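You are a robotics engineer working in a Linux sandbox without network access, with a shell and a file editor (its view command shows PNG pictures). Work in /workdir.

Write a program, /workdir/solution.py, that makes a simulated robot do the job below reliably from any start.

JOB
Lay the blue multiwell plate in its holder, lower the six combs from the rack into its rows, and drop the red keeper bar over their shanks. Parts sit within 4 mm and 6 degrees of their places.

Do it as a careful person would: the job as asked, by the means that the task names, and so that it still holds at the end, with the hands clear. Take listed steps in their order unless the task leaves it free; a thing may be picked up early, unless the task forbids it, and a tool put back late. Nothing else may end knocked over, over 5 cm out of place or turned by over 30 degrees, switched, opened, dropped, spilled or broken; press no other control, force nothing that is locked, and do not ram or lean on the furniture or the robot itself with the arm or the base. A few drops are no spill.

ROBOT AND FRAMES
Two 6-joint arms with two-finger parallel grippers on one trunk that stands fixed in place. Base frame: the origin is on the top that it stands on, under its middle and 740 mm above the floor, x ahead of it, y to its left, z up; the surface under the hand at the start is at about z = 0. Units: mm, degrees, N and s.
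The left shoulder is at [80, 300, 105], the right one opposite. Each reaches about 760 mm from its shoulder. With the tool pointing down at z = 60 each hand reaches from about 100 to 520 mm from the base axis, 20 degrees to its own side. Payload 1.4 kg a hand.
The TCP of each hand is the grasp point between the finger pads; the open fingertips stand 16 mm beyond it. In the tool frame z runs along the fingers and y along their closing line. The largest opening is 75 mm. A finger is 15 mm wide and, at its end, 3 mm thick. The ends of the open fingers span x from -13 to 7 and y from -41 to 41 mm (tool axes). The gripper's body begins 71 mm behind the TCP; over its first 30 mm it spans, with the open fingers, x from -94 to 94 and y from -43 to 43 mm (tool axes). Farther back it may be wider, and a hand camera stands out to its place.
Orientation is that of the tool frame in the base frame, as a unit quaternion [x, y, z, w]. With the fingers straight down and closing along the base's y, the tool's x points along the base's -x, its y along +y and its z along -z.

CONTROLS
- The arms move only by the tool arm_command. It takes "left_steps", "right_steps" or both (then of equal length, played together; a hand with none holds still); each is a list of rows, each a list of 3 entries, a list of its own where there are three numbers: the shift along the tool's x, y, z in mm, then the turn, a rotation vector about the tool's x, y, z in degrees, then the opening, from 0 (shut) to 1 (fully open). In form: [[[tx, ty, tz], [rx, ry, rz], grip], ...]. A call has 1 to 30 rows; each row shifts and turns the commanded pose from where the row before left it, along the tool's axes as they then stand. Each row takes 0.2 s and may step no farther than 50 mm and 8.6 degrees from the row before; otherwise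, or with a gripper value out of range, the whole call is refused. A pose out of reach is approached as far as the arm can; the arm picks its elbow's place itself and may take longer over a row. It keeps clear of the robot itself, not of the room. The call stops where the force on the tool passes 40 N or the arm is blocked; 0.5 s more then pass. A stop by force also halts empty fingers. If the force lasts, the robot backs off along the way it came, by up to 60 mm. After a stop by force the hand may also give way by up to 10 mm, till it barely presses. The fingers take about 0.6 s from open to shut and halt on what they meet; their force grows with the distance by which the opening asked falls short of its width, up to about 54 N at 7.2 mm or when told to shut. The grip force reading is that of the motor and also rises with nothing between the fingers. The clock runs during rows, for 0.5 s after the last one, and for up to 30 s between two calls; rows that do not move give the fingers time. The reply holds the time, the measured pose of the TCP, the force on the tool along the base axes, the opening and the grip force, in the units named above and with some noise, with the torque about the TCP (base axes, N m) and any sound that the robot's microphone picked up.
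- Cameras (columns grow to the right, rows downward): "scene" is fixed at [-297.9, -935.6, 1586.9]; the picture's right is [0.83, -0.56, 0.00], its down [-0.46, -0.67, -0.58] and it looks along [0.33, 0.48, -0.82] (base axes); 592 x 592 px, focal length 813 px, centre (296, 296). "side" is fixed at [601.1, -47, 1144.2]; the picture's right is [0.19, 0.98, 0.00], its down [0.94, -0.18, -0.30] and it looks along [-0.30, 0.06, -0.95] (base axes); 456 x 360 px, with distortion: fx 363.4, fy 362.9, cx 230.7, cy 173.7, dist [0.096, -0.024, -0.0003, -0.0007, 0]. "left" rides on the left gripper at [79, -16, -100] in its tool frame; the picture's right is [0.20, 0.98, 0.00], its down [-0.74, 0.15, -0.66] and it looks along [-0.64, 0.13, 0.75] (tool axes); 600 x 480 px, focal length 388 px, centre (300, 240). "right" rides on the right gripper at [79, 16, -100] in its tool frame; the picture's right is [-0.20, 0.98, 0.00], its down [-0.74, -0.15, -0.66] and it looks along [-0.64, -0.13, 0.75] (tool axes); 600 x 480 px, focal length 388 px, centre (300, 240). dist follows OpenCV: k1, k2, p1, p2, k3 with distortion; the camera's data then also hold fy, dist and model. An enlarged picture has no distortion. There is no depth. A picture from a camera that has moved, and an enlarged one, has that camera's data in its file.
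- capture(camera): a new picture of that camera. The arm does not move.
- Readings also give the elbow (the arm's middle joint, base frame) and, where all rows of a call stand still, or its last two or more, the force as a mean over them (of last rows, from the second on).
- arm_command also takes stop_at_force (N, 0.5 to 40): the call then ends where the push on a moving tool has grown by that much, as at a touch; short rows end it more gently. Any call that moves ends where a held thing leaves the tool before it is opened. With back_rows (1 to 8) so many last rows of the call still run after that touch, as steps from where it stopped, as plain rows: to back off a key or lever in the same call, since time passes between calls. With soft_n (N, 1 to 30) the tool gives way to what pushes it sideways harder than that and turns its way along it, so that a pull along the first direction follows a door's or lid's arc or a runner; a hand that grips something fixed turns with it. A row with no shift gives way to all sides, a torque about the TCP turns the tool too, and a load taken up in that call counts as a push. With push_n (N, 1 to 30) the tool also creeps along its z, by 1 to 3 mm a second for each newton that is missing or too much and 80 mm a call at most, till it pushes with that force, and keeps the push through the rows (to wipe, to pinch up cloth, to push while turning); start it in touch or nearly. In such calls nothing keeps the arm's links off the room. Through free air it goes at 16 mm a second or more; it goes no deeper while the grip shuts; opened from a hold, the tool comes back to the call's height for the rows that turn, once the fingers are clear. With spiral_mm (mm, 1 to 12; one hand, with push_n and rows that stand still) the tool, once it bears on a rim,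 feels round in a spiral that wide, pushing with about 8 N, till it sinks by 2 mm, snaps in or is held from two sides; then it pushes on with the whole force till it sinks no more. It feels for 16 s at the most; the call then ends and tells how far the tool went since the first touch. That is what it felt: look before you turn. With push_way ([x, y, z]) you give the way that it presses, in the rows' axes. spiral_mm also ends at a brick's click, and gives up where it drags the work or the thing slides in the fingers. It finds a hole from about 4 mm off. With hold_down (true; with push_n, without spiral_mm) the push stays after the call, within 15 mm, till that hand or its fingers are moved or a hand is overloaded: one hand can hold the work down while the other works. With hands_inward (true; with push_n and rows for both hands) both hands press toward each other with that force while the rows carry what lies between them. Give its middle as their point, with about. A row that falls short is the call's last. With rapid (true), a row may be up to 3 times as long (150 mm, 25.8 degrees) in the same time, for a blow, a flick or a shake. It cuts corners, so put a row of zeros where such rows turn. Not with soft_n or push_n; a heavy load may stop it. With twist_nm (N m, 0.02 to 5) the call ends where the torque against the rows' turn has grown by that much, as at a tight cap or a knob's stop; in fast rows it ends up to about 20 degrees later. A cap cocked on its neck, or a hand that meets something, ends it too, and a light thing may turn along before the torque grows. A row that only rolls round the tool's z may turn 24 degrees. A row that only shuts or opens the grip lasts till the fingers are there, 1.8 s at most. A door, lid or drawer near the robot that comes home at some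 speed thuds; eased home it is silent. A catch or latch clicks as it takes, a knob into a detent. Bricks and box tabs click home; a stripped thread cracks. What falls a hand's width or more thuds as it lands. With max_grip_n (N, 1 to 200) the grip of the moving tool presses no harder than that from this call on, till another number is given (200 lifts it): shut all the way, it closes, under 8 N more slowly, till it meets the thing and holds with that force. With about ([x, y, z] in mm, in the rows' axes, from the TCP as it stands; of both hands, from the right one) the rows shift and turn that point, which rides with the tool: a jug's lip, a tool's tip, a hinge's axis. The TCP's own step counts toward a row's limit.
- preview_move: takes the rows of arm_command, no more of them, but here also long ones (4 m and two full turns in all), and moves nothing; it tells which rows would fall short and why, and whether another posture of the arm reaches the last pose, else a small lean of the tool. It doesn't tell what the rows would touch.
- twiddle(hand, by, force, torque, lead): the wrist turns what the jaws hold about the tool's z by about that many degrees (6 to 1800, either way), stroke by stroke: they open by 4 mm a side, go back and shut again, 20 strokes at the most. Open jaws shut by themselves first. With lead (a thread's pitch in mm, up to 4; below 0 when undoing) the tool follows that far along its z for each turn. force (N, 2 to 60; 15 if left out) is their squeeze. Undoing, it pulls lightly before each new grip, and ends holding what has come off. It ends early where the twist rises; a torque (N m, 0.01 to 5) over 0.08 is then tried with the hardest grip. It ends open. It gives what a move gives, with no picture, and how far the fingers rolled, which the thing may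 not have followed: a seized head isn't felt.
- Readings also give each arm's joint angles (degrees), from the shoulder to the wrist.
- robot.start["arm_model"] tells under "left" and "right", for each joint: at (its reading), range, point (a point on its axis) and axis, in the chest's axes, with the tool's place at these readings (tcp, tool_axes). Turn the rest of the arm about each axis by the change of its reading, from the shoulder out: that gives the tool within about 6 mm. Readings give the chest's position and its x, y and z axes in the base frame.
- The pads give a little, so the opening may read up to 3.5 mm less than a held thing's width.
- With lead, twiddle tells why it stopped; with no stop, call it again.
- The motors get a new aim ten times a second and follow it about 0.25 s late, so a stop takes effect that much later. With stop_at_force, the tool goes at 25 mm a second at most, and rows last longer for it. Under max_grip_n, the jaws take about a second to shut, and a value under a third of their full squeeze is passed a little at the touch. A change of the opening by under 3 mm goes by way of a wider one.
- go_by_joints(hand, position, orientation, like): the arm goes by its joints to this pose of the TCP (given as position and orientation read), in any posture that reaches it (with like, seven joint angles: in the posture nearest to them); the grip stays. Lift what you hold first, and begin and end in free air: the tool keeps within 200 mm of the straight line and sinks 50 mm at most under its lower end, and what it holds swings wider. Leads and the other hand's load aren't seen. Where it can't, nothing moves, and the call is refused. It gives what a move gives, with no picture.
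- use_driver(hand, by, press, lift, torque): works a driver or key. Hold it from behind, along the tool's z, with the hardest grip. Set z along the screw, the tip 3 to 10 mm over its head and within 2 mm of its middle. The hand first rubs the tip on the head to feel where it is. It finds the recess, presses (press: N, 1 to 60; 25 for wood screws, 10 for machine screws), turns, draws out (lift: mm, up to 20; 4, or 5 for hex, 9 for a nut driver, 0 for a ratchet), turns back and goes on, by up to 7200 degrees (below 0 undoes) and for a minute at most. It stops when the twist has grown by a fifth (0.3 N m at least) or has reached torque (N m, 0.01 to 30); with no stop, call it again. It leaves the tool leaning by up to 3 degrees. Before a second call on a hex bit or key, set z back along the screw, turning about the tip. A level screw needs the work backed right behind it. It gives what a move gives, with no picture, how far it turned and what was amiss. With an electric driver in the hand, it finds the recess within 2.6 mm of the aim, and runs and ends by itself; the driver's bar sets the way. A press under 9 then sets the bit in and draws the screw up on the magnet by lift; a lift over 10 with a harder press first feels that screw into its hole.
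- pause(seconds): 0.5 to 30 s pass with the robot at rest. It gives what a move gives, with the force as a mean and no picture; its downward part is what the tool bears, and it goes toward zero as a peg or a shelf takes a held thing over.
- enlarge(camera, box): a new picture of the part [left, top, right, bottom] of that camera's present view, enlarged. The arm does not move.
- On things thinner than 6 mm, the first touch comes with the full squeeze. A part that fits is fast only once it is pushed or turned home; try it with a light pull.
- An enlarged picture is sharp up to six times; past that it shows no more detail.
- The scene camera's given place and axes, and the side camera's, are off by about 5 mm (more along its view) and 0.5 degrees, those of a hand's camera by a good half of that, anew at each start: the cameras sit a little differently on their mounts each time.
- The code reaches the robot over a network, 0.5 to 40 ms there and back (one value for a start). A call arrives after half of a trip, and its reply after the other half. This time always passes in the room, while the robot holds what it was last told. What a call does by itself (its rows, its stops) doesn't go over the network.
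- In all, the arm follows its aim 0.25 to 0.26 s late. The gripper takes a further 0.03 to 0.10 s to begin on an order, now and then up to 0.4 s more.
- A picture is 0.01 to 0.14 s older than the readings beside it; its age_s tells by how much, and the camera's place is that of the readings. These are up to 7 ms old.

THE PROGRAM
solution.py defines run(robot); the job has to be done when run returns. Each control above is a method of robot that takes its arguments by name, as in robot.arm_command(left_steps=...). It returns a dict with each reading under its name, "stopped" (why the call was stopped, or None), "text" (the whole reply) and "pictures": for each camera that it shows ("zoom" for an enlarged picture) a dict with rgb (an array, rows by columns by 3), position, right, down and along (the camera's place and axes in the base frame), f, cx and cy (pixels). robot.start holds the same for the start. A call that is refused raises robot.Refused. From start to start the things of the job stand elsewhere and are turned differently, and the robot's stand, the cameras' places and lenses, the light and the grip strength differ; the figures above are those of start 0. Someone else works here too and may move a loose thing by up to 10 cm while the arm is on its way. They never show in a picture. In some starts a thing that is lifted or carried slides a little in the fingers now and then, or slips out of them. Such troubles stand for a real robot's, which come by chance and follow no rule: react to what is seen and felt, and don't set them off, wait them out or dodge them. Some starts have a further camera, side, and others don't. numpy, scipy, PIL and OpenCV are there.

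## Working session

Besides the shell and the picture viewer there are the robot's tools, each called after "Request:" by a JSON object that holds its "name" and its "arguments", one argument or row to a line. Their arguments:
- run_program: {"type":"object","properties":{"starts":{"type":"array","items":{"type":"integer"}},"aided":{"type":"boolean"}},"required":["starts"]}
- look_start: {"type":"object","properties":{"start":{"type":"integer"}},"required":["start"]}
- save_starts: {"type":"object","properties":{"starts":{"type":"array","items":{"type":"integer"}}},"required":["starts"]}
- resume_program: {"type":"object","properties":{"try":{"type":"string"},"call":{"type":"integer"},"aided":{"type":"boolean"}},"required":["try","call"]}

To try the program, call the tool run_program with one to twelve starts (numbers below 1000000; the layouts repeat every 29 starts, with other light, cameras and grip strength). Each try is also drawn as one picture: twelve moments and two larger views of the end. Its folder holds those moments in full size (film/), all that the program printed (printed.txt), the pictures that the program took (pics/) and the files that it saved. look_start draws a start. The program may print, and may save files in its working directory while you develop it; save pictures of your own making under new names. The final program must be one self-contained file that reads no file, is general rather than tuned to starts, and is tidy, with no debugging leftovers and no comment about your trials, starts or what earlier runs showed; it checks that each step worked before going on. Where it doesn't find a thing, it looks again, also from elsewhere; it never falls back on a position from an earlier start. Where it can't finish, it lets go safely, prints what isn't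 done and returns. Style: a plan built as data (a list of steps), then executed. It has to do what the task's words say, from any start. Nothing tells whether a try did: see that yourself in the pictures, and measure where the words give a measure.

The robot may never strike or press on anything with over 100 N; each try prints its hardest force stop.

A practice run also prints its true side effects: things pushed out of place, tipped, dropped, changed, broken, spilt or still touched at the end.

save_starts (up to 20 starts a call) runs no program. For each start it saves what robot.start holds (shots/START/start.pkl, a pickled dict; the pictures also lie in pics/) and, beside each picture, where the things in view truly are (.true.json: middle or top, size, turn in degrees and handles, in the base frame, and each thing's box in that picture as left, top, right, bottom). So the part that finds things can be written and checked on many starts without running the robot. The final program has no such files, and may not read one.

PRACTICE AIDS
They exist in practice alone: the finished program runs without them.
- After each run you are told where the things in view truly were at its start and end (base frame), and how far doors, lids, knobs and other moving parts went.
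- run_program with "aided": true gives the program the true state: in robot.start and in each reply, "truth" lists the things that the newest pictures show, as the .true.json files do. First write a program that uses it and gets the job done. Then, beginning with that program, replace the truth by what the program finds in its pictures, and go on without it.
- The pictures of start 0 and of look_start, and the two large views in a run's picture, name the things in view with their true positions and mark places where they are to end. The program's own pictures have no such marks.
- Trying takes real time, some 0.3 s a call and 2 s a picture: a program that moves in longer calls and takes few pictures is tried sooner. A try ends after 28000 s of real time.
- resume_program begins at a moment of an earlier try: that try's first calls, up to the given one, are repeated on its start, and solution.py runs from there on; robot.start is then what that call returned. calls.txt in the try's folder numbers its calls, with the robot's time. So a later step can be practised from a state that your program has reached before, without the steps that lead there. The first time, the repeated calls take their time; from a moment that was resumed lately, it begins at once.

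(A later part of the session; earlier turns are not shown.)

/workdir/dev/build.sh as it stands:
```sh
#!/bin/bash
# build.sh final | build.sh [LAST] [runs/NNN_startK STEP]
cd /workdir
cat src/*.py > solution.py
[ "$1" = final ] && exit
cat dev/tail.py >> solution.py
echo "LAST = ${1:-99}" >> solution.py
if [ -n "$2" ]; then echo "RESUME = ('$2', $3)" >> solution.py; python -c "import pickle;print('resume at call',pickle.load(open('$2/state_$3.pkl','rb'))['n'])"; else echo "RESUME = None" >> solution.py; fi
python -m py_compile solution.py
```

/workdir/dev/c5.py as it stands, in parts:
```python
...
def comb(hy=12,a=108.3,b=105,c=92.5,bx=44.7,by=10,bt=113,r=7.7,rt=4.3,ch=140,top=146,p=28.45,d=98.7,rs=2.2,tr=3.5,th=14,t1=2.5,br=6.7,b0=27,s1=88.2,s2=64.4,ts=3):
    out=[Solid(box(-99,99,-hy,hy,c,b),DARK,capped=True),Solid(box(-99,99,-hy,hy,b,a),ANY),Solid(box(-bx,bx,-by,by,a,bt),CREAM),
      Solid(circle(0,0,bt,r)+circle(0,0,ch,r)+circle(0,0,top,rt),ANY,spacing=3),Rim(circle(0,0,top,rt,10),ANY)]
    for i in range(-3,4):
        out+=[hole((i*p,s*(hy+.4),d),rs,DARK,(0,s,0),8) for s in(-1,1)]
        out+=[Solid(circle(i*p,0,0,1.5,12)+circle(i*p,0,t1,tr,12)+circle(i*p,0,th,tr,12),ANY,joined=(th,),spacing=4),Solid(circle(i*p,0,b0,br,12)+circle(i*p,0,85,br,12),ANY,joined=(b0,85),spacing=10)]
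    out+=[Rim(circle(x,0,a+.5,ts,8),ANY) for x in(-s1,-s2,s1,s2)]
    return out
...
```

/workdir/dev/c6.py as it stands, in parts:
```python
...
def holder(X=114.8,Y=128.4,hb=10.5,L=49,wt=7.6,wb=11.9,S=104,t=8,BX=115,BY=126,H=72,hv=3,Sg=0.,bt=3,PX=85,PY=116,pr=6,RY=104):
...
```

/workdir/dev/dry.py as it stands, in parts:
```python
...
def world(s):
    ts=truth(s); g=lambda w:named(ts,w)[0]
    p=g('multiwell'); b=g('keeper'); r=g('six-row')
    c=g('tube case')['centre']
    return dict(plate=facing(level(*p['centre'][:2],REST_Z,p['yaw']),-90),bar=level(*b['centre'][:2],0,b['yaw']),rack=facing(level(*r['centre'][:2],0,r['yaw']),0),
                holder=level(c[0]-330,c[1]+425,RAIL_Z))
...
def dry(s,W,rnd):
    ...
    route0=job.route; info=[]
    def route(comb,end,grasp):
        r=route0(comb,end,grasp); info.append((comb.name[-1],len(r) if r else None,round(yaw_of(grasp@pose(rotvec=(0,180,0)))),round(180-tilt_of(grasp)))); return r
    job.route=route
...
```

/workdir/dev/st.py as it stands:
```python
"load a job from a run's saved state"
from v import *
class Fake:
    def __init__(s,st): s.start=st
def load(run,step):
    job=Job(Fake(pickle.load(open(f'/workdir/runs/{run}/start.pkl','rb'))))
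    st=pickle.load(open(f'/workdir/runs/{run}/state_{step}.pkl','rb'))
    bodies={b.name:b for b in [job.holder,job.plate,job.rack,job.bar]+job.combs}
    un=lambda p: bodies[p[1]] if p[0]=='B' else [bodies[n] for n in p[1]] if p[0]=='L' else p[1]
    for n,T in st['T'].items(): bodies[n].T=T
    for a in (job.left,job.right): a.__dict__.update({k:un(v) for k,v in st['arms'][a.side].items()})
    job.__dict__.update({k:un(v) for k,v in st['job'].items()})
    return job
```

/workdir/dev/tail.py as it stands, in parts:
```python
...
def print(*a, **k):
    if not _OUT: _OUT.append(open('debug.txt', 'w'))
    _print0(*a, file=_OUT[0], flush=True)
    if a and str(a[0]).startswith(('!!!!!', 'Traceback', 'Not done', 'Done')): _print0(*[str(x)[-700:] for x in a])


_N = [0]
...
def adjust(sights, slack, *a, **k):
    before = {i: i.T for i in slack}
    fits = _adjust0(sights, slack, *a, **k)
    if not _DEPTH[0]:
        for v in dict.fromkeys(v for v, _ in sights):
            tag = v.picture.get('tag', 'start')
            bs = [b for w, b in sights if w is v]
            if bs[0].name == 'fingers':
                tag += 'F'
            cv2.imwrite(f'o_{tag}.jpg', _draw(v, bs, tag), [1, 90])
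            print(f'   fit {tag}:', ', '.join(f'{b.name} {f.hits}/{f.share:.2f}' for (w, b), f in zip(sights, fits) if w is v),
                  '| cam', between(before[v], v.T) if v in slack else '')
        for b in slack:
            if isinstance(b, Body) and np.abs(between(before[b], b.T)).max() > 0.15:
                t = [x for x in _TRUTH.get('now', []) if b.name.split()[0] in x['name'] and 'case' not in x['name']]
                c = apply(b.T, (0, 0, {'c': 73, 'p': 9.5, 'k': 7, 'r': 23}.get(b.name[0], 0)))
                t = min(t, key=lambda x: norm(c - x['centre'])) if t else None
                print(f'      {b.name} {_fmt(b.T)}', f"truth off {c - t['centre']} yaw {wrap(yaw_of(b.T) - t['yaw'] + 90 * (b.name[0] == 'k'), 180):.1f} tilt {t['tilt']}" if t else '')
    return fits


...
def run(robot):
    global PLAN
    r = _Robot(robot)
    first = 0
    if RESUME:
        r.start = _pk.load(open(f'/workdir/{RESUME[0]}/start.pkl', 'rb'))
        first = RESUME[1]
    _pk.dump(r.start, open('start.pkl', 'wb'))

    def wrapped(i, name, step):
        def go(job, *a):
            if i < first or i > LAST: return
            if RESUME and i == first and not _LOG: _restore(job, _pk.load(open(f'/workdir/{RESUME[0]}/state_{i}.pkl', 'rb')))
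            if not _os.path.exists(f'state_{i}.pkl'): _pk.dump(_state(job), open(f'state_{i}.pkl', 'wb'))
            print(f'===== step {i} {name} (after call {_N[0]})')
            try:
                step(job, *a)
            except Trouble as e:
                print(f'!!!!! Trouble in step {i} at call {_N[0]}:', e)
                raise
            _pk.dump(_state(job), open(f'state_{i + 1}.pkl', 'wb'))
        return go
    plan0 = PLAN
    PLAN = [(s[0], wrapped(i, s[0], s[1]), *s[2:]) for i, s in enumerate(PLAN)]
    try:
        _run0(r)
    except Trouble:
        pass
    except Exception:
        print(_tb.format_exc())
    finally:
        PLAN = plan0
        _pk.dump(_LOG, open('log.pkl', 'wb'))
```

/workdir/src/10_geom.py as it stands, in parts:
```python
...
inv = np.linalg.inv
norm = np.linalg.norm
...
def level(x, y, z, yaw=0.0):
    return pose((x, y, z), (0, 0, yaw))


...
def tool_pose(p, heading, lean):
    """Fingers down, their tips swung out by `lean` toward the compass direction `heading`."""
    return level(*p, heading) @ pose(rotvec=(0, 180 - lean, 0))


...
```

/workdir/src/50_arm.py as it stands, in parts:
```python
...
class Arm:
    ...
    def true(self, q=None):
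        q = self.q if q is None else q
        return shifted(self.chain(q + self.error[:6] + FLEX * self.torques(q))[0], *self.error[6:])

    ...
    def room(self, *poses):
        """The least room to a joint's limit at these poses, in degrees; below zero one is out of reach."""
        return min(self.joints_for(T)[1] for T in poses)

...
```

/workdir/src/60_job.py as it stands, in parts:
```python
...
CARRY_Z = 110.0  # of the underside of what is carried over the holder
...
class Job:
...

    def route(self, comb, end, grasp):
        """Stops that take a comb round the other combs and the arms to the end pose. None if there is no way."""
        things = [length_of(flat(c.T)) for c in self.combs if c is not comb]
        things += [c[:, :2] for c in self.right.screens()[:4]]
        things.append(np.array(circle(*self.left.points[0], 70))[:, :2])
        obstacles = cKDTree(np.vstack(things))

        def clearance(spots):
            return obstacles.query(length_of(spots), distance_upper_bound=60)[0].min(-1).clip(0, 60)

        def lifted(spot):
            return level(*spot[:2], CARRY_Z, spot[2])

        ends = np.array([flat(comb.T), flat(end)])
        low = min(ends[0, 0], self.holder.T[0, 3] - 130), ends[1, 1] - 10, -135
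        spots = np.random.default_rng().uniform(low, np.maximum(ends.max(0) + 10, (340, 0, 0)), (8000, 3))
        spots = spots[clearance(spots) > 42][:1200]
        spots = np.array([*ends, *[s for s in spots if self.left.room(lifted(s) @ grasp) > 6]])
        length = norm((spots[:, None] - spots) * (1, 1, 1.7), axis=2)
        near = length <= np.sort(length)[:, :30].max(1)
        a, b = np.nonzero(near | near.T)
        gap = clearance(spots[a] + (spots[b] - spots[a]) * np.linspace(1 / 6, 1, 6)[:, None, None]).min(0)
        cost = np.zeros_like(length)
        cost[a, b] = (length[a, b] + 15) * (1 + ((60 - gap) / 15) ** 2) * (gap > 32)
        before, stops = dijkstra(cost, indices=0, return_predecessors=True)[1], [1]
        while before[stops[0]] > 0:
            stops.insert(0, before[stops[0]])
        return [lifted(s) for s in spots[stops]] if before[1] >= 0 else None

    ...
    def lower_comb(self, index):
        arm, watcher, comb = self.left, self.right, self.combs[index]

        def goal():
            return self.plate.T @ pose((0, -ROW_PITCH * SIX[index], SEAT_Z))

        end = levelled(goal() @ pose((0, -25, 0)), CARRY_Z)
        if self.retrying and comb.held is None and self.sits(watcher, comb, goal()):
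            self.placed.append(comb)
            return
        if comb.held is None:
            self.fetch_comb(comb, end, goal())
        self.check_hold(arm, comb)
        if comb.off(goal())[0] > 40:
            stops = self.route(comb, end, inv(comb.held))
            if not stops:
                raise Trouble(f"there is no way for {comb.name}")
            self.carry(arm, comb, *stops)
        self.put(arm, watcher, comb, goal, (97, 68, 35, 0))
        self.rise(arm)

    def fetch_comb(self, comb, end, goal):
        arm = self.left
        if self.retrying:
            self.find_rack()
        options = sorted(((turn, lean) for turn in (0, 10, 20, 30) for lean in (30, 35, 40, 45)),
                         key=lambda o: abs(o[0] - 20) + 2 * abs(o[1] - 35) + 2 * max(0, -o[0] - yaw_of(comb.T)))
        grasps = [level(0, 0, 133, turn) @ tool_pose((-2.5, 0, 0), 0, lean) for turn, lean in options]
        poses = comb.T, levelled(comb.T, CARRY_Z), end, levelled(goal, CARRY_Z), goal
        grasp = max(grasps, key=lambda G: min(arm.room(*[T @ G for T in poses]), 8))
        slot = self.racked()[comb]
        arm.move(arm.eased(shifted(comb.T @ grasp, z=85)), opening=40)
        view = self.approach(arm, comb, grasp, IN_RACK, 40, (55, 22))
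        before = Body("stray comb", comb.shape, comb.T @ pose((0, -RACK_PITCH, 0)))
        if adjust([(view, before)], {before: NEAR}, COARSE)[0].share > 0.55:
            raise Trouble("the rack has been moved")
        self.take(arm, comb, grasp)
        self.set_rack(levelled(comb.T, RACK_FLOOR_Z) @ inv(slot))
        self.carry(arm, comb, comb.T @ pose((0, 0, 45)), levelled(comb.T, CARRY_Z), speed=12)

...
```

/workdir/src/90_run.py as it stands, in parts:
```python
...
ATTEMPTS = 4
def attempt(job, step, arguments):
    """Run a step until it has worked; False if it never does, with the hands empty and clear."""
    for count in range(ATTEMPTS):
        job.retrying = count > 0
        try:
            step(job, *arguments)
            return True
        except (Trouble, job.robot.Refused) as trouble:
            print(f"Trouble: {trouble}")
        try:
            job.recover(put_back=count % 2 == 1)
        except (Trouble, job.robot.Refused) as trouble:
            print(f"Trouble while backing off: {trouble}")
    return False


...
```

```bash
cd /workdir; python - <<'EOF'
def sub(f,a,b,n=1):
    s=open(f).read(); assert s.count(a)>=1,(f,a); assert n==0 or s.count(a)==n,(f,a,s.count(a)); open(f,'w').write(s.replace(a,b))
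J='src/60_job.py'
sub(J,'''        low = min(ends[0, 0], self.holder.T[0, 3] - 130), ends[1, 1] - 10, -135
        spots = np.random.default_rng().uniform(low, np.maximum(ends.max(0) + 10, (340, 0, 0)), (8000, 3))
        spots = spots[clearance(spots) > 42][:1200]
        spots = np.array([*ends, *[s for s in spots if self.left.room(lifted(s) @ grasp) > 6]])
        length = norm((spots[:, None] - spots) * (1, 1, 1.7), axis=2)
        near = length <= np.sort(length)[:, :30].max(1)
        a, b = np.nonzero(near | near.T)
        gap = clearance(spots[a] + (spots[b] - spots[a]) * np.linspace(1 / 6, 1, 6)[:, None, None]).min(0)
''','''        low = min(ends[0, 0], self.holder.T[0, 3] - 140), ends[1, 1] + 1, -135
        spots = ends[1] + np.mgrid[-300:300:25, 0:700:25, -48:150:12].reshape(3, -1).T
        spots = spots[((spots > low) & (spots < np.maximum(ends.max(0) + 15, (340, 0, 0)))).all(1)]
        spots = np.array([*ends, *[s for s in spots[clearance(spots) > 40] if self.left.room(lifted(s) @ grasp) > 5]])
        length = norm((spots[:, None] - spots) * (1, 1, 2), axis=2)
        a, b = np.nonzero(length < 63)
        gap = clearance(spots[a] + (spots[b] - spots[a]) * np.linspace(0.25, 1, 4)[:, None, None]).min(0)
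''')
EOF
cd dev; for k in 0 1 2 3; do OMP_NUM_THREADS=1 python dry.py $k | cut -c1-130 | awk '/ ok /{n++; if(n<3)print; next}{print}END{print n" ok"}'; done
```

```text
0 H[308. -22.] R[422. 291.   2.] ok 1:6/20/35 2:8/20/35 3:9/20/35 4:10/20/35 5:11/20/35 6:11/20/35 10s
1 H[308. -22.] R[380. 305.  -9.] ok 1:6/20/35 2:7/20/35 3:8/20/35 4:9/20/35 5:10/20/35 6:11/20/35 9s
18 ok
0 H[308. -22.] R[422. 291.   2.] ok 1:6/20/35 2:8/20/35 3:9/20/35 4:10/20/35 5:10/20/35 6:12/20/35 10s
1 H[308. -22.] R[380. 305.  -9.] ok 1:6/20/35 2:7/20/35 3:8/20/35 4:9/20/35 5:11/20/35 6:11/20/35 9s
8 H[308. -22.] R[399. 289.   0.] step 8: there is no way for comb 6 1:6/20/35 2:8/20/35 3:9/20/35 4:10/20/35 5:10/20/35 6:None/20/
17 ok
0 H[308. -22.] R[422. 291.   2.] ok 1:6/20/35 2:8/20/35 3:9/20/35 4:10/20/35 5:10/20/35 6:11/20/35 11s
1 H[308. -22.] R[380. 305.  -9.] ok 1:6/20/35 2:7/20/35 3:8/20/35 4:9/20/35 5:11/20/35 6:11/20/35 9s
4 H[308. -22.] R[292. 327.  12.] step 8: there is no way for comb 6 1:7/10/40 2:8/10/35 3:8/20/35 4:10/20/35 5:10/20/35 6:None/20/
15 H[308. -22.] R[354. 330. -21.] step 8: there is no way for comb 6 1:6/20/35 2:7/20/35 3:8/20/35 4:9/20/35 5:10/20/35 6:None/20/
16 ok
0 H[308. -22.] R[422. 291.   2.] step 8: there is no way for comb 6 1:6/20/35 2:8/20/35 3:9/20/35 4:10/20/35 5:10/20/35 6:None/20/
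1 H[308. -22.] R[380. 305.  -9.] ok 1:6/20/35 2:7/20/35 3:8/20/35 4:9/20/35 5:10/20/35 6:11/20/35 9s
2 H[308. -22.] R[379. 286. -25.] ok 1:5/30/35 2:6/30/35 3:8/30/35 4:9/30/35 5:9/30/35 6:10/30/35 8s
5 H[308. -22.] R[371. 269. -15.] step 8: there is no way for comb 6 1:5/20/35 2:7/20/35 3:8/20/35 4:9/20/35 5:10/20/35 6:None/20/3
15 H[308. -22.] R[354. 330. -21.] step 8: there is no way for comb 6 1:6/30/35 2:7/20/35 3:8/20/35 4:9/20/35 5:9/20/35 6:None/20/3
15 ok
```

```bash
cd /workdir/dev; cat > t2.py <<'EOF'
from st import *
np.set_printoptions(suppress=True,precision=0,linewidth=200)
job=load('014_start8',8); arm=job.left; print(arm.error)
for turn,lean in ((20,35),(20,40)):
  grasp=level(0,0,133,turn)@tool_pose((-2.5,0,0),0,lean)
  print(turn,lean)
  for y in range(400,-30,-50):
    print('%4d'%y,' | '.join(' '.join('%3d'%arm.room(level(x,y,CARRY_Z,yaw)@grasp) for x in (185,210,250,300,350)) for yaw in (-114,-90,-66,-42,-18,0)))
EOF
python t2.py
```

```text
[-1. -0.  0. -1. -0.  4.  2. -1.]
20 35
 400 -42 -41 -39 -39 -43 | -36 -33 -29 -26 -25 | -27 -23 -16  -9  -5 | -15  -9  -1   6  10 |  -2   3  10  16  20 |   5   9  14  19  22
 350 -40 -37 -35 -33 -35 | -33 -29 -24 -19 -17 | -24 -18 -10  -3   1 | -11  -4   3  10  14 |   0   5  11  17  21 |   4   7  12  17  21
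 300 -35 -32 -29 -27 -27 | -27 -22 -16 -11  -9 | -15  -9  -2   3   7 |  -2   2   8  14  18 |   2   6  12  17  21 |  -1   3   9  15  18
 250 -26 -23 -21 -19 -20 | -14 -10  -6  -3  -2 |  -1   1   6  10  12 |   4   7  12  17  20 |  -1   4  11  16  20 | -10  -3   4  11  15
 200 -12 -11 -11 -11 -13 |   0   1   3   4   4 |   7   9  12  15  17 |   5   9  14  19  22 |  -4   1   9  15  19 | -14  -8   0   7  12
 150   0   0  -1  -3  -7 |  10  10  11  11  10 |  12  14  17  19  20 |   7  11  16  20  22 |  -5   0   7  13  17 | -15 -10  -3   3   7
 100   8   7   5   2  -1 |  16  16  16  16  14 |  16  18  20  22  22 |   8  12  16  20  22 |  -5   0   5  10  13 | -17 -13  -7  -1   2
  50  14  13  11   7   1 |  20  20  20  19  16 |  18  20  22  23  23 |   9  12  16  19  20 |  -6  -2   2   6   9 | -19 -16 -11  -7  -5
   0  18  16  14   9   1 |  22  22  22  20  17 |  19  21  22  22  21 |   8  11  14  16  17 |  -9  -6  -2   1   1 | -25 -22 -19 -17 -90
20 40
 400 -45 -44 -43 -43 -48 | -39 -37 -32 -28 -27 | -31 -25 -17  -9  -4 | -18 -10   0   9  15 |  -1   5  14  21  26 |   7  13  19  24  28
 350 -43 -41 -38 -36 -38 | -37 -32 -26 -21 -18 | -28 -20 -11  -2   3 | -14  -5   5  14  19 |   1   8  15  22  27 |   7  11  17  22  26
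 300 -39 -36 -32 -29 -30 | -31 -25 -18 -12  -9 | -19 -10  -1   5  10 |  -2   4  11  18  23 |   6  10  16  22  27 |  -1   5  12  19  24
 250 -29 -26 -23 -21 -22 | -17 -12  -7  -2   0 |   0   3   8  13  17 |   7  11  16  22  26 |   0   6  14  21  26 | -12  -3   6  15  20
 200 -14 -13 -12 -12 -13 |   1   2   5   7   7 |  11  13  16  20  22 |   8  13  19  24  28 |  -4   3  12  20  25 | -16  -8   1  10  16
 150   1   0   0  -2  -5 |  13  14  15  15  15 |  17  19  22  25  26 |  10  14  20  26  29 |  -5   1  10  17  22 | -17 -11  -2   5  11
 100  12  10   8   5   1 |  21  21  22  21  20 |  21  23  26  28  29 |  11  16  21  26  29 |  -5   0   7  15  19 | -19 -14  -6   0   5
  50  19  18  15  11   6 |  26  26  26  25  23 |  24  26  28  30  30 |  13  16  21  25  27 |  -5  -1   5  11  15 | -21 -17 -11  -5  -1
   0  24  22  19  15   8 |  29  29  29  28  25 |  25  27  29  30  30 |  12  16  20  23  25 |  -8  -4   0   5   8 | -27 -23 -19 -15 -15
```

```bash
cd /workdir/dev; cat > t2.py <<'EOF'
import sys; sys.argv=['x','1']
import dry, v
from dry import *
np.set_printoptions(suppress=True,precision=0,linewidth=200)
dry_=sys.modules['dry']; dry_.LOG=[]
d0=v.dijkstra
def dj(cost,**k):
    r=d0(cost,**k)
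    if r[1][1]<0:
        f=sys._getframe(1).f_locals; sp=f['spots']; ok=np.isfinite(r[0])
        print(len(sp),ok.sum(),sp[:2]); print('reached',sp[ok].min(0),sp[ok].max(0)); print('not',sp[~ok].min(0),sp[~ok].max(0))
        print(sp[~ok][:40].tolist()); print(f['self'].right.true()[:3,3], f['self'].left.error)
    return r
v.dijkstra=dj
s=8; W=world(s); rnd=np.random.default_rng(s+100); rnd.uniform(-60,60,2); rnd.uniform(0,180)
print(dry_.dry(s,W,rnd))
EOF
python t2.py | cut -c1-900
```

```text
456 410 [[399. 394.  -0.]
 [207. -22. -90.]]
reached [232. 128. -78.] [407. 403.   6.]
not [ 182.  -22. -126.] [232. 153. -66.]
[[207.375, -22.000000000000004, -90.0], [182.375, 2.9999999999999964, -114.0], [182.375, 2.9999999999999964, -102.0], [182.375, 2.9999999999999964, -90.0], [182.375, 2.9999999999999964, -78.0], [182.375, 27.999999999999996, -114.0], [182.375, 27.999999999999996, -102.0], [182.375, 27.999999999999996, -90.0], [182.375, 27.999999999999996, -78.0], [182.375, 27.999999999999996, -66.0], [182.375, 53.0, -126.0], [182.375, 53.0, -114.0], [182.375, 53.0, -102.0], [182.375, 53.0, -90.0], [182.375, 53.0, -78.0], [182.375, 78.0, -114.0], [182.375, 78.0, -102.0], [182.375, 78.0, -90.0], [182.375, 78.0, -78.0], [182.375, 78.0, -66.0], [182.375, 103.0, -114.0], [182.375, 103.0, -102.0], [182.375, 103.0, -90.0], [182.375, 103.0, -78.0], [182.375, 103.0, -66.0], [182.375, 128.0, -102.0], [182.375, 128.0, -90.0], [182.375, 128.0, -78.0], [182.375, 128.0, -66.0], [182.375, 153.0, -90.0], [182.375, 153.0,
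[ 168. -182.  226.] [-1.  1.  2. -4. -0.  1. 13. -2.]
('step 8: there is no way for comb 6', [('1', 6, 20, 35), ('2', 8, 20, 35), ('3', 9, 20, 35), ('4', 10, 20, 35), ('5', 10, 20, 35), ('6', None, 20, 35)])
```

```bash
cd /workdir; python - <<'EOF'
def sub(f,a,b,n=1):
    s=open(f).read(); assert s.count(a)>=1,(f,a); assert n==0 or s.count(a)==n,(f,a,s.count(a)); open(f,'w').write(s.replace(a,b))
J='src/60_job.py'
sub(J,'def route(self, comb, end, grasp):','def route(self, comb, end, grasp, margin):')
sub(J,'''        spots = np.array([*ends, *[s for s in spots[clearance(spots) > 40] if self.left.room(lifted(s) @ grasp) > 5]])
''','''        spots = np.vstack([ends, spots[clearance(spots) > 38]])
        room = np.array([90, 90] + [self.left.room(lifted(s) @ grasp) for s in spots[2:]])
        spots, room = spots[room > margin], room[room > margin]
''')
sub(J,'''(length[a, b] + 15) * (1 + ((60 - gap) / 15) ** 2) * (gap > 32)''','''(length[a, b] + 15) * (1 + ((60 - gap) / 15) ** 2 + np.maximum(6 - room[b], 0)) * (gap > 32)''')
sub(J,'stops = self.route(comb, end, inv(comb.held))','stops = self.route(comb, end, inv(comb.held), 0)')
sub(J,'''        grasp = max(grasps, key=lambda G: min(arm.room(*[T @ G for T in poses]), 8))
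        slot''','''        grasps.sort(key=lambda G: -min(arm.room(*[T @ G for T in poses]), 8))
        grasp = next((G for G in grasps[:8] if self.route(comb, end, G, 6)), grasps[0])
        slot''')
sub('dev/dry.py','''    def route(comb,end,grasp):
        r=route0(comb,end,grasp); info''','''    def route(comb,end,grasp,m):
        r=route0(comb,end,grasp,m)
        if m: return r
        info''')
EOF
cd dev; for k in 1 2 3; do OMP_NUM_THREADS=1 python dry.py $k | cut -c1-130 | awk '/ ok /{n++; s=s" "$(NF-1); next}{print}END{print n" ok" s}'; done
```

```text
18 ok 6:11/20/35 6:11/20/35 6:10/30/35 6:11/20/35 6:11/20/35 6:11/20/35 6:11/20/35 6:12/20/35 6:11/20/40 6:11/20/35 6:10/20/35 6:11/20/35 6:10/30/35 6:11/20/35 6:12/20/35 6:11/20/35 6:12/20/35 6:11/20/35
18 ok 6:11/20/35 6:11/20/35 6:11/30/35 6:12/20/35 6:11/20/35 6:11/20/35 6:12/20/35 6:12/20/35 6:11/20/35 6:12/20/35 6:11/20/35 6:11/20/35 6:10/30/35 6:11/20/35 6:12/20/35 6:12/20/35 6:12/20/35 6:11/20/35
18 ok 6:11/20/35 6:11/20/35 6:10/30/35 6:11/20/35 6:11/20/35 6:11/20/35 6:12/20/35 6:12/20/35 6:11/20/35 6:11/20/35 6:11/20/35 6:11/20/35 6:10/30/35 6:11/20/35 6:12/20/35 6:12/20/35 6:12/20/35 6:11/20/35
```

```bash
cd /workdir; python - <<'EOF'
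def sub(f,a,b,n=1):
    s=open(f).read(); assert s.count(a)>=1,(f,a); assert n==0 or s.count(a)==n,(f,a,s.count(a)); open(f,'w').write(s.replace(a,b))
R='src/90_run.py'
sub(R,'''    for count in range(ATTEMPTS):''','''    troubles = Trouble, job.robot.Refused, ValueError, cv2.error
    for count in range(ATTEMPTS):''')
sub(R,'except (Trouble, job.robot.Refused) as trouble:','except troubles as trouble:',2)
sub('dev/tail.py','''                raise
            _pk.dump''','''                raise
            except Exception:
                print(_tb.format_exc())
                raise
            _pk.dump''')
sub('dev/tail.py',"('!!!!!', 'Traceback', 'Not done', 'Done')","('!!!!!', 'Traceback', 'Not done', 'Done', 'Trouble while')")
sub('dev/tail.py',"print(f'!!!!! Trouble in step {i} at call {_N[0]}:', e)","print(f'!!!!! step {i} call {_N[0]}:', str(e).replace('; the commanded pose is now the measured one', '').split('hand): ')[-1])")
sub('dev/tail.py',"if bs[0].name == 'fingers':\n                tag += 'F'","if bs[0].name in ('fingers', 'stray comb'):\n                tag += 'F'")
EOF
dev/build.sh
```

```text
(no output)
```

Request:
{"name": "run_program", "arguments": {
  "starts": [0,3,4,7,8,12,13,15,16,17,18,19],
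  "aided": true
}}

```text
start 0: the program ran to its end; ended at 398 s after 336 calls; force stops 0; side effects: none; picture: runs/015_start0/film.png
truly, at the start (base frame, mm): blue multiwell plate middle [284.0, -337.0, 44.0], turned -52.0 degrees; slim pipette comb middle [426.0, 188.0, 81.0], turned 2.0 degrees; slim pipette comb middle [424.0, 230.0, 81.0], turned 2.0 degrees; slim pipette comb middle [422.0, 272.0, 81.0], turned 2.0 degrees; slim pipette comb middle [421.0, 314.0, 81.0], turned 2.0 degrees; slim pipette comb middle [419.0, 356.0, 81.0], turned 2.0 degrees; slim pipette comb middle [417.0, 398.0, 81.0], turned 2.0 degrees; keeper bar middle [235.0, -504.0, 7.0], turned 66.0 degrees; six-row rack middle [422.0, 291.0, 23.0], turned 2.0 degrees; rest block middle [284.0, -337.0, 17.0], turned -52.0 degrees; tube case middle [638.0, -447.0, 43.0], turned -89.0 degrees; plate case middle [638.0, 403.0, 43.0], turned -91.0 degrees; leaflet middle [645.0, 13.0, 142.0], turned -88.0 degrees
truly, at the end (base frame, mm): blue multiwell plate middle [307.0, -22.0, 86.0], turned -90.0 degrees; slim pipette comb middle [384.0, -21.0, 79.0], turned -90.0 degrees; slim pipette comb middle [353.0, -21.0, 79.0], turned -90.0 degrees; slim pipette comb middle [324.0, -21.0, 79.0], turned -90.0 degrees; slim pipette comb middle [293.0, -21.0, 79.0], turned -90.0 degrees; slim pipette comb middle [262.0, -21.0, 79.0], turned -90.0 degrees; slim pipette comb middle [231.0, -21.0, 79.0], turned -90.0 degrees; keeper bar middle [308.0, -21.0, 127.0], turned 90.0 degrees; rest block middle [284.0, -337.0, 17.0], turned -52.0 degrees; six-row rack middle [422.0, 291.0, 23.0], turned 2.0 degrees
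Done: plate, six combs and keeper bar are in place.

start 3: the program ran to its end; ended at 386 s after 327 calls; force stops 0; side effects: none; picture: runs/015_start3/film.png
truly, at the start (base frame, mm): blue multiwell plate middle [348.0, -333.0, 44.0], turned -101.0 degrees; slim pipette comb middle [310.0, 139.0, 81.0], turned 5.0 degrees; slim pipette comb middle [306.0, 181.0, 81.0], turned 5.0 degrees; slim pipette comb middle [302.0, 219.0, 81.0], turned 5.0 degrees; slim pipette comb middle [298.0, 265.0, 81.0], turned 5.0 degrees; slim pipette comb middle [294.0, 306.0, 81.0], turned 5.0 degrees; slim pipette comb middle [290.0, 348.0, 81.0], turned 5.0 degrees; keeper bar middle [332.0, -527.0, 7.0], turned -35.0 degrees; six-row rack middle [300.0, 242.0, 23.0], turned 5.0 degrees; rest block middle [348.0, -333.0, 17.0], turned -101.0 degrees; leaflet middle [576.0, -140.0, 142.0], turned -90.0 degrees; tube case middle [588.0, -497.0, 43.0], turned -88.0 degrees; plate case middle [588.0, 353.0, 43.0], turned -91.0 degrees
truly, at the end (base frame, mm): blue multiwell plate middle [258.0, -73.0, 86.0], turned -90.0 degrees; slim pipette comb middle [334.0, -74.0, 79.0], turned -90.0 degrees; slim pipette comb middle [304.0, -74.0, 79.0], turned -90.0 degrees; slim pipette comb middle [274.0, -73.0, 79.0], turned -90.0 degrees; slim pipette comb middle [243.0, -74.0, 79.0], turned -90.0 degrees; slim pipette comb middle [214.0, -73.0, 79.0], turned -90.0 degrees; slim pipette comb middle [183.0, -74.0, 79.0], turned -90.0 degrees; keeper bar middle [258.0, -74.0, 127.0], turned -90.0 degrees; rest block middle [348.0, -333.0, 17.0], turned -101.0 degrees; six-row rack middle [300.0, 242.0, 23.0], turned 5.0 degrees; leaflet middle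 [576.0, -140.0, 142.0], turned -90.0 degrees
Done: plate, six combs and keeper bar are in place.

start 4: the program ran to its end; ended at 414 s after 364 calls; force stops 0; side effects: none; picture: runs/015_start4/film.png
truly, at the start (base frame, mm): blue multiwell plate middle [330.0, -283.0, 44.0], turned -94.0 degrees; slim pipette comb middle [314.0, 226.0, 81.0], turned 12.0 degrees; slim pipette comb middle [305.0, 268.0, 81.0], turned 12.0 degrees; slim pipette comb middle [297.0, 309.0, 81.0], turned 12.0 degrees; slim pipette comb middle [287.0, 350.0, 81.0], turned 12.0 degrees; slim pipette comb middle [278.0, 391.0, 81.0], turned 12.0 degrees; slim pipette comb middle [269.0, 432.0, 81.0], turned 12.0 degrees; keeper bar middle [475.0, -382.0, 7.0], turned -8.0 degrees; rest block middle [330.0, -283.0, 17.0], turned -94.0 degrees; six-row rack middle [292.0, 327.0, 23.0], turned 12.0 degrees; plate case middle [638.0, 403.0, 43.0], turned -91.0 degrees; tube case middle [638.0, -447.0, 43.0], turned -89.0 degrees; leaflet middle [581.0, -34.0, 142.0], turned -88.0 degrees
truly, at the end (base frame, mm): blue multiwell plate middle [308.0, -22.0, 86.0], turned -90.0 degrees; slim pipette comb middle [385.0, -23.0, 79.0], turned -90.0 degrees; slim pipette comb middle [355.0, -23.0, 79.0], turned -90.0 degrees; slim pipette comb middle [324.0, -22.0, 79.0], turned -90.0 degrees; slim pipette comb middle [294.0, -22.0, 79.0], turned -90.0 degrees; slim pipette comb middle [264.0, -22.0, 79.0], turned -90.0 degrees; slim pipette comb middle [234.0, -22.0, 79.0], turned -90.0 degrees; keeper bar middle [310.0, -22.0, 127.0], turned 90.0 degrees; rest block middle [330.0, -283.0, 17.0], turned -94.0 degrees; six-row rack middle [292.0,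 327.0, 23.0], turned 12.0 degrees; leaflet middle [581.0, -34.0, 142.0], turned -88.0 degrees
!!!!! step 6 call 188: the held thing left the tool
Done: plate, six combs and keeper bar are in place.

start 7: the program ran to its end; ended at 118 s after 90 calls; force stops 0; side effects: none; picture: runs/015_start7/film.png
truly, at the start (base frame, mm): blue multiwell plate middle [300.0, -374.0, 44.0], turned -94.0 degrees; slim pipette comb middle [367.0, 136.0, 81.0], turned 16.0 degrees; slim pipette comb middle [356.0, 176.0, 81.0], turned 16.0 degrees; slim pipette comb middle [344.0, 217.0, 81.0], turned 16.0 degrees; slim pipette comb middle [333.0, 257.0, 81.0], turned 16.0 degrees; slim pipette comb middle [322.0, 298.0, 81.0], turned 16.0 degrees; slim pipette comb middle [310.0, 338.0, 81.0], turned 16.0 degrees; keeper bar middle [329.0, -543.0, 7.0], turned 103.0 degrees; six-row rack middle [339.0, 235.0, 23.0], turned 16.0 degrees; rest block middle [300.0, -374.0, 17.0], turned -94.0 degrees; plate case middle [588.0, 353.0, 43.0], turned -91.0 degrees; tube case middle [588.0, -497.0, 43.0], turned -88.0 degrees; leaflet middle [595.0, -58.0, 142.0], turned -90.0 degrees
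truly, at the end (base frame, mm): blue multiwell plate middle [258.0, -73.0, 86.0], turned -90.0 degrees; slim pipette comb middle [367.0, 136.0, 81.0], turned 16.0 degrees; slim pipette comb middle [356.0, 176.0, 81.0], turned 16.0 degrees; slim pipette comb middle [344.0, 217.0, 81.0], turned 16.0 degrees; slim pipette comb middle [333.0, 257.0, 81.0], turned 16.0 degrees; slim pipette comb middle [322.0, 298.0, 81.0], turned 16.0 degrees; slim pipette comb middle [310.0, 338.0, 81.0], turned 16.0 degrees; keeper bar middle [329.0, -543.0, 7.0], turned 103.0 degrees; rest block middle [300.0, -374.0, 17.0], turned -94.0 degrees; six-row rack middle [339.0, 235.0, 23.0], turned 16.0 degrees
!!!!! step 3 call 49: the rack has been moved
!!!!! step 3 call 62: the rack has been moved
!!!!! step 3 call 74: the rack has been moved
!!!!! step 3 call 87: the rack has been moved
Not done: lower comb 1 into its row; lower comb 2 into its row; lower comb 3 into its row; lower comb 4 into its row; lower comb 5 into its row; lower comb 6 into its row; drop the keeper bar over the shanks; take the hands clear

start 8: the program ran to its end; ended at 383 s after 328 calls; force stops 0; side effects: none; picture: runs/015_start8/film.png
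truly, at the start (base frame, mm): blue multiwell plate middle [339.0, -284.0, 44.0], turned -100.0 degrees; slim pipette comb middle [398.0, 186.0, 81.0], turned 0.0 degrees; slim pipette comb middle [398.0, 228.0, 81.0], turned 0.0 degrees; slim pipette comb middle [399.0, 270.0, 81.0], turned 0.0 degrees; slim pipette comb middle [399.0, 312.0, 81.0], turned 0.0 degrees; slim pipette comb middle [399.0, 354.0, 81.0], turned 0.0 degrees; slim pipette comb middle [400.0, 396.0, 81.0], turned 0.0 degrees; keeper bar middle [445.0, -477.0, 7.0], turned -41.0 degrees; rest block middle [339.0, -284.0, 17.0], turned -100.0 degrees; six-row rack middle [399.0, 289.0, 23.0], turned 0.0 degrees; leaflet middle [586.0, -71.0, 142.0], turned -95.0 degrees; tube case middle [638.0, -447.0, 43.0], turned -89.0 degrees; plate case middle [638.0, 403.0, 43.0], turned -91.0 degrees
truly, at the end (base frame, mm): blue multiwell plate middle [309.0, -23.0, 86.0], turned -90.0 degrees; slim pipette comb middle [385.0, -24.0, 79.0], turned -90.0 degrees; slim pipette comb middle [355.0, -23.0, 79.0], turned -90.0 degrees; slim pipette comb middle [325.0, -23.0, 79.0], turned -90.0 degrees; slim pipette comb middle [295.0, -23.0, 79.0], turned -90.0 degrees; slim pipette comb middle [264.0, -24.0, 79.0], turned -90.0 degrees; slim pipette comb middle [233.0, -24.0, 79.0], turned -90.0 degrees; keeper bar middle [310.0, -23.0, 127.0], turned -90.0 degrees; rest block middle [339.0, -284.0, 17.0], turned -100.0 degrees; six-row rack middle [399.0, 289.0, 23.0], turned 0.0 degrees; leaflet middle [586.0, -71.0, 142.0], turned -95.0 degrees
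!!!!! step 3 call 83: the held thing left the tool
!!!!! step 4 call 125: the held thing left the tool
Done: plate, six combs and keeper bar are in place.

start 12: the program ran to its end; ended at 381 s after 317 calls; force stops 0; side effects: none; picture: runs/015_start12/film.png
truly, at the start (base frame, mm): blue multiwell plate middle [368.0, -399.0, 44.0], turned -91.0 degrees; slim pipette comb middle [427.0, 157.0, 81.0], turned 7.0 degrees; slim pipette comb middle [422.0, 199.0, 81.0], turned 7.0 degrees; slim pipette comb middle [417.0, 240.0, 81.0], turned 7.0 degrees; slim pipette comb middle [411.0, 282.0, 81.0], turned 7.0 degrees; slim pipette comb middle [406.0, 324.0, 81.0], turned 7.0 degrees; slim pipette comb middle [400.0, 365.0, 81.0], turned 7.0 degrees; keeper bar middle [368.0, -569.0, 7.0], turned 75.0 degrees; rest block middle [368.0, -399.0, 17.0], turned -91.0 degrees; six-row rack middle [414.0, 259.0, 23.0], turned 7.0 degrees; leaflet middle [604.0, -121.0, 142.0], turned -96.0 degrees; tube case middle [638.0, -497.0, 43.0], turned -89.0 degrees; plate case middle [638.0, 353.0, 43.0], turned -91.0 degrees
truly, at the end (base frame, mm): blue multiwell plate middle [308.0, -73.0, 86.0], turned -90.0 degrees; slim pipette comb middle [385.0, -73.0, 79.0], turned -90.0 degrees; slim pipette comb middle [355.0, -74.0, 79.0], turned -90.0 degrees; slim pipette comb middle [324.0, -74.0, 79.0], turned -90.0 degrees; slim pipette comb middle [294.0, -74.0, 79.0], turned -90.0 degrees; slim pipette comb middle [264.0, -74.0, 79.0], turned -90.0 degrees; slim pipette comb middle [233.0, -74.0, 79.0], turned -90.0 degrees; keeper bar middle [309.0, -74.0, 127.0], turned 90.0 degrees; rest block middle [368.0, -399.0, 17.0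], turned -91.0 degrees; six-row rack middle [414.0, 259.0, 23.0], turned 7.0 degrees
!!!!! step 5 call 155: the held thing left the tool
Done: plate, six combs and keeper bar are in place.

start 13: the program ran to its end; ended at 392 s after 334 calls; force stops 0; side effects: none; picture: runs/015_start13/film.png
truly, at the start (base frame, mm): blue multiwell plate middle [405.0, -350.0, 44.0], turned -75.0 degrees; slim pipette comb middle [334.0, 169.0, 81.0], turned -25.0 degrees; slim pipette comb middle [351.0, 207.0, 81.0], turned -25.0 degrees; slim pipette comb middle [369.0, 246.0, 81.0], turned -25.0 degrees; slim pipette comb middle [386.0, 284.0, 81.0], turned -25.0 degrees; slim pipette comb middle [404.0, 322.0, 81.0], turned -25.0 degrees; slim pipette comb middle [421.0, 360.0, 81.0], turned -25.0 degrees; keeper bar middle [228.0, -455.0, 7.0], turned -174.0 degrees; rest block middle [405.0, -350.0, 17.0], turned -75.0 degrees; six-row rack middle [377.0, 263.0, 23.0], turned -25.0 degrees; tube case middle [638.0, -497.0, 43.0], turned -89.0 degrees; leaflet middle [649.0, -74.0, 142.0], turned -89.0 degrees; plate case middle [638.0, 353.0, 43.0], turned -91.0 degrees
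truly, at the end (base frame, mm): blue multiwell plate middle [309.0, -73.0, 86.0], turned -90.0 degrees; slim pipette comb middle [385.0, -74.0, 79.0], turned -90.0 degrees; slim pipette comb middle [355.0, -74.0, 79.0], turned -90.0 degrees; slim pipette comb middle [325.0, -74.0, 79.0], turned -90.0 degrees; slim pipette comb middle [294.0, -73.0, 79.0], turned -90.0 degrees; slim pipette comb middle [264.0, -73.0, 79.0], turned -90.0 degrees; slim pipette comb middle [234.0, -73.0, 79.0], turned -90.0 degrees; keeper bar middle [310.0, -74.0, 127.0], turned -90.0 degrees; rest block middle [405.0, -350.0, 17.0], turned -75.0 degrees; six-row rack middle [377.0, 263.0, 23.0], turned -25.0 degrees
!!!!! step 5 call 130: the held thing left the tool
Done: plate, six combs and keeper bar are in place.

start 15: the program ran to its end; ended at 367 s after 313 calls; force stops 0; side effects: none; picture: runs/015_start15/film.png
truly, at the start (base frame, mm): blue multiwell plate middle [313.0, -296.0, 44.0], turned -56.0 degrees; slim pipette comb middle [317.0, 234.0, 81.0], turned -21.0 degrees; slim pipette comb middle [333.0, 273.0, 81.0], turned -21.0 degrees; slim pipette comb middle [348.0, 312.0, 81.0], turned -21.0 degrees; slim pipette comb middle [363.0, 351.0, 81.0], turned -21.0 degrees; slim pipette comb middle [378.0, 391.0, 81.0], turned -21.0 degrees; slim pipette comb middle [393.0, 430.0, 81.0], turned -21.0 degrees; keeper bar middle [317.0, -456.0, 7.0], turned 90.0 degrees; rest block middle [313.0, -296.0, 17.0], turned -56.0 degrees; six-row rack middle [354.0, 330.0, 23.0], turned -21.0 degrees; tube case middle [638.0, -447.0, 43.0], turned -89.0 degrees; plate case middle [638.0, 403.0, 43.0], turned -92.0 degrees; leaflet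 middle [621.0, -56.0, 142.0], turned -85.0 degrees
truly, at the end (base frame, mm): blue multiwell plate middle [308.0, -22.0, 86.0], turned -90.0 degrees; slim pipette comb middle [384.0, -20.0, 79.0], turned -90.0 degrees; slim pipette comb middle [354.0, -21.0, 79.0], turned -90.0 degrees; slim pipette comb middle [324.0, -21.0, 79.0], turned -90.0 degrees; slim pipette comb middle [293.0, -22.0, 79.0], turned -90.0 degrees; slim pipette comb middle [263.0, -23.0, 79.0], turned -90.0 degrees; slim pipette comb middle [233.0, -22.0, 79.0], turned -90.0 degrees; keeper bar middle [309.0, -21.0, 127.0], turned 91.0 degrees; rest block middle [313.0, -296.0, 17.0], turned -56.0 degrees; six-row rack middle [354.0, 330.0, 23.0], turned -21.0 degrees
Done: plate, six combs and keeper bar are in place.

start 16: the program ran to its end; ended at 41 s after 40 calls; force stops 0; side effects: none; picture: runs/015_start16/film.png
truly, at the start (base frame, mm): blue multiwell plate middle [320.0, -317.0, 44.0], turned -91.0 degrees; slim pipette comb middle [243.0, 189.0, 81.0], turned -16.0 degrees; slim pipette comb middle [255.0, 229.0, 81.0], turned -16.0 degrees; slim pipette comb middle [268.0, 273.0, 81.0], turned -16.0 degrees; slim pipette comb middle [279.0, 313.0, 81.0], turned -16.0 degrees; slim pipette comb middle [290.0, 353.0, 81.0], turned -16.0 degrees; slim pipette comb middle [301.0, 390.0, 81.0], turned -16.0 degrees; keeper bar middle [228.0, -549.0, 7.0], turned -156.0 degrees; six-row rack middle [272.0, 291.0, 23.0], turned -16.0 degrees; rest block middle [320.0, -317.0, 17.0], turned -91.0 degrees; tube case middle [588.0, -497.0, 43.0], turned -89.0 degrees; leaflet middle [569.0, -48.0, 142.0], turned -84.0 degrees; plate case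 middle [588.0, 353.0, 43.0], turned -92.0 degrees
truly, at the end (base frame, mm): blue multiwell plate middle [320.0, -317.0, 44.0], turned -91.0 degrees; slim pipette comb middle [243.0, 189.0, 81.0], turned -16.0 degrees; slim pipette comb middle [255.0, 229.0, 81.0], turned -16.0 degrees; slim pipette comb middle [268.0, 273.0, 81.0], turned -16.0 degrees; slim pipette comb middle [279.0, 313.0, 81.0], turned -16.0 degrees; slim pipette comb middle [290.0, 353.0, 81.0], turned -16.0 degrees; slim pipette comb middle [301.0, 390.0, 81.0], turned -16.0 degrees; keeper bar middle [228.0, -549.0, 7.0], turned -156.0 degrees; rest block middle [320.0, -317.0, 17.0], turned -91.0 degrees; six-row rack middle [272.0, 291.0, 23.0], turned -16.0 degrees
!!!!! step 1 call 11: the right hand can't reach its pose
!!!!! step 1 call 20: the right hand can't reach its pose
!!!!! step 1 call 29: the right hand can't reach its pose
!!!!! step 1 call 38: the right hand can't reach its pose
Not done: find the holder and the rack; lay the plate in its holder; lower comb 1 into its row; lower comb 2 into its row; lower comb 3 into its row; lower comb 4 into its row; lower comb 5 into its row; lower comb 6 into its row; drop the keeper bar over the shanks; take the hands clear

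start 17: the program ran to its end; ended at 410 s after 325 calls; force stops 0; side effects: none; picture: runs/015_start17/film.png
truly, at the start (base frame, mm): blue multiwell plate middle [276.0, -345.0, 44.0], turned -120.0 degrees; slim pipette comb middle [257.0, 188.0, 81.0], turned -19.0 degrees; slim pipette comb middle [270.0, 228.0, 81.0], turned -19.0 degrees; slim pipette comb middle [283.0, 268.0, 81.0], turned -19.0 degrees; slim pipette comb middle [297.0, 309.0, 81.0], turned -19.0 degrees; slim pipette comb middle [310.0, 348.0, 81.0], turned -19.0 degrees; slim pipette comb middle [324.0, 387.0, 81.0], turned -19.0 degrees; keeper bar middle [265.0, -549.0, 7.0], turned -39.0 degrees; six-row rack middle [290.0, 287.0, 23.0], turned -19.0 degrees; rest block middle [276.0, -345.0, 17.0], turned -120.0 degrees; plate case middle [588.0, 353.0, 43.0], turned -91.0 degrees; leaflet middle [552.0, -50.0, 142.0], turned -98.0 degrees; tube case middle [588.0, -497.0, 43.0], turned -88.0 degrees
truly, at the end (base frame, mm): blue multiwell plate middle [258.0, -72.0, 86.0], turned -90.0 degrees; slim pipette comb middle [335.0, -73.0, 79.0], turned -90.0 degrees; slim pipette comb middle [305.0, -73.0, 79.0], turned -90.0 degrees; slim pipette comb middle [274.0, -74.0, 79.0], turned -90.0 degrees; slim pipette comb middle [244.0, -73.0, 79.0], turned -90.0 degrees; slim pipette comb middle [213.0, -73.0, 79.0], turned -90.0 degrees; slim pipette comb middle [183.0, -72.0, 79.0], turned -89.0 degrees; keeper bar middle [259.0, -73.0, 127.0], turned 90.0 degrees; rest block middle [276.0, -345.0, 17.0], turned -120.0 degrees; six-row rack middle [290.0, 287.0, 23.0], turned -19.0 degrees
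!!!!! step 3 call 60: the held thing left the tool
!!!!! step 6 call 181: the comb 4 isn't to be seen in the hand
Done: plate, six combs and keeper bar are in place.

start 18: the program ran to its end; ended at 380 s after 317 calls; force stops 0; side effects: none; picture: runs/015_start18/film.png
truly, at the start (base frame, mm): blue multiwell plate middle [362.0, -322.0, 44.0], turned -107.0 degrees; slim pipette comb middle [372.0, 109.0, 81.0], turned 4.0 degrees; slim pipette comb middle [369.0, 151.0, 81.0], turned 4.0 degrees; slim pipette comb middle [366.0, 193.0, 81.0], turned 4.0 degrees; slim pipette comb middle [363.0, 235.0, 81.0], turned 4.0 degrees; slim pipette comb middle [360.0, 277.0, 81.0], turned 4.0 degrees; slim pipette comb middle [357.0, 319.0, 81.0], turned 4.0 degrees; keeper bar middle [236.0, -561.0, 7.0], turned 24.0 degrees; rest block middle [362.0, -322.0, 17.0], turned -107.0 degrees; six-row rack middle [365.0, 212.0, 23.0], turned 4.0 degrees; plate case middle [588.0, 353.0, 43.0], turned -91.0 degrees; tube case middle [588.0, -497.0, 43.0], turned -89.0 degrees; leaflet middle [601.0, -75.0, 142.0], turned -90.0 degrees
truly, at the end (base frame, mm): blue multiwell plate middle [259.0, -73.0, 86.0], turned -90.0 degrees; slim pipette comb middle [336.0, -73.0, 79.0], turned -90.0 degrees; slim pipette comb middle [305.0, -74.0, 79.0], turned -90.0 degrees; slim pipette comb middle [275.0, -73.0, 79.0], turned -90.0 degrees; slim pipette comb middle [245.0, -73.0, 79.0], turned -90.0 degrees; slim pipette comb middle [214.0, -74.0, 79.0], turned -90.0 degrees; slim pipette comb middle [184.0, -74.0, 79.0], turned -90.0 degrees; keeper bar middle [260.0, -74.0, 127.0], turned 90.0 degrees; rest block middle [362.0,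 -322.0, 17.0], turned -107.0 degrees; six-row rack middle [364.0, 212.0, 23.0], turned 4.0 degrees
Done: plate, six combs and keeper bar are in place.

start 19: the program ran to its end; ended at 402 s after 314 calls; force stops 0; side effects: none; picture: runs/015_start19/film.png
truly, at the start (base frame, mm): blue multiwell plate middle [310.0, -348.0, 44.0], turned -86.0 degrees; slim pipette comb middle [362.0, 200.0, 81.0], turned 28.0 degrees; slim pipette comb middle [344.0, 233.0, 81.0], turned 28.0 degrees; slim pipette comb middle [323.0, 274.0, 81.0], turned 28.0 degrees; slim pipette comb middle [304.0, 312.0, 81.0], turned 28.0 degrees; slim pipette comb middle [283.0, 348.0, 81.0], turned 28.0 degrees; slim pipette comb middle [264.0, 385.0, 81.0], turned 28.0 degrees; keeper bar middle [319.0, -509.0, 7.0], turned -113.0 degrees; rest block middle [310.0, -348.0, 17.0], turned -86.0 degrees; six-row rack middle [314.0, 291.0, 23.0], turned 28.0 degrees; plate case middle [638.0, 353.0, 43.0], turned -91.0 degrees; leaflet middle [601.0, -75.0, 142.0], turned -89.0 degrees; tube case middle [638.0, -497.0, 43.0], turned -88.0 degrees
truly, at the end (base frame, mm): blue multiwell plate middle [308.0, -73.0, 86.0], turned -90.0 degrees; slim pipette comb middle [385.0, -72.0, 79.0], turned -90.0 degrees; slim pipette comb middle [355.0, -73.0, 79.0], turned -90.0 degrees; slim pipette comb middle [325.0, -73.0, 79.0], turned -90.0 degrees; slim pipette comb middle [294.0, -73.0, 79.0], turned -90.0 degrees; slim pipette comb middle [264.0, -73.0, 79.0], turned -90.0 degrees; slim pipette comb middle [234.0, -73.0, 79.0], turned -90.0 degrees; keeper bar middle [310.0, -73.0, 127.0], turned -90.0 degrees; rest block middle [310.0, -348.0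, 17.0], turned -86.0 degrees; six-row rack middle [314.0, 291.0, 23.0], turned 28.0 degrees
!!!!! step 3 call 53: the fingers missed the comb 1
Done: plate, six combs and keeper bar are in place.
```

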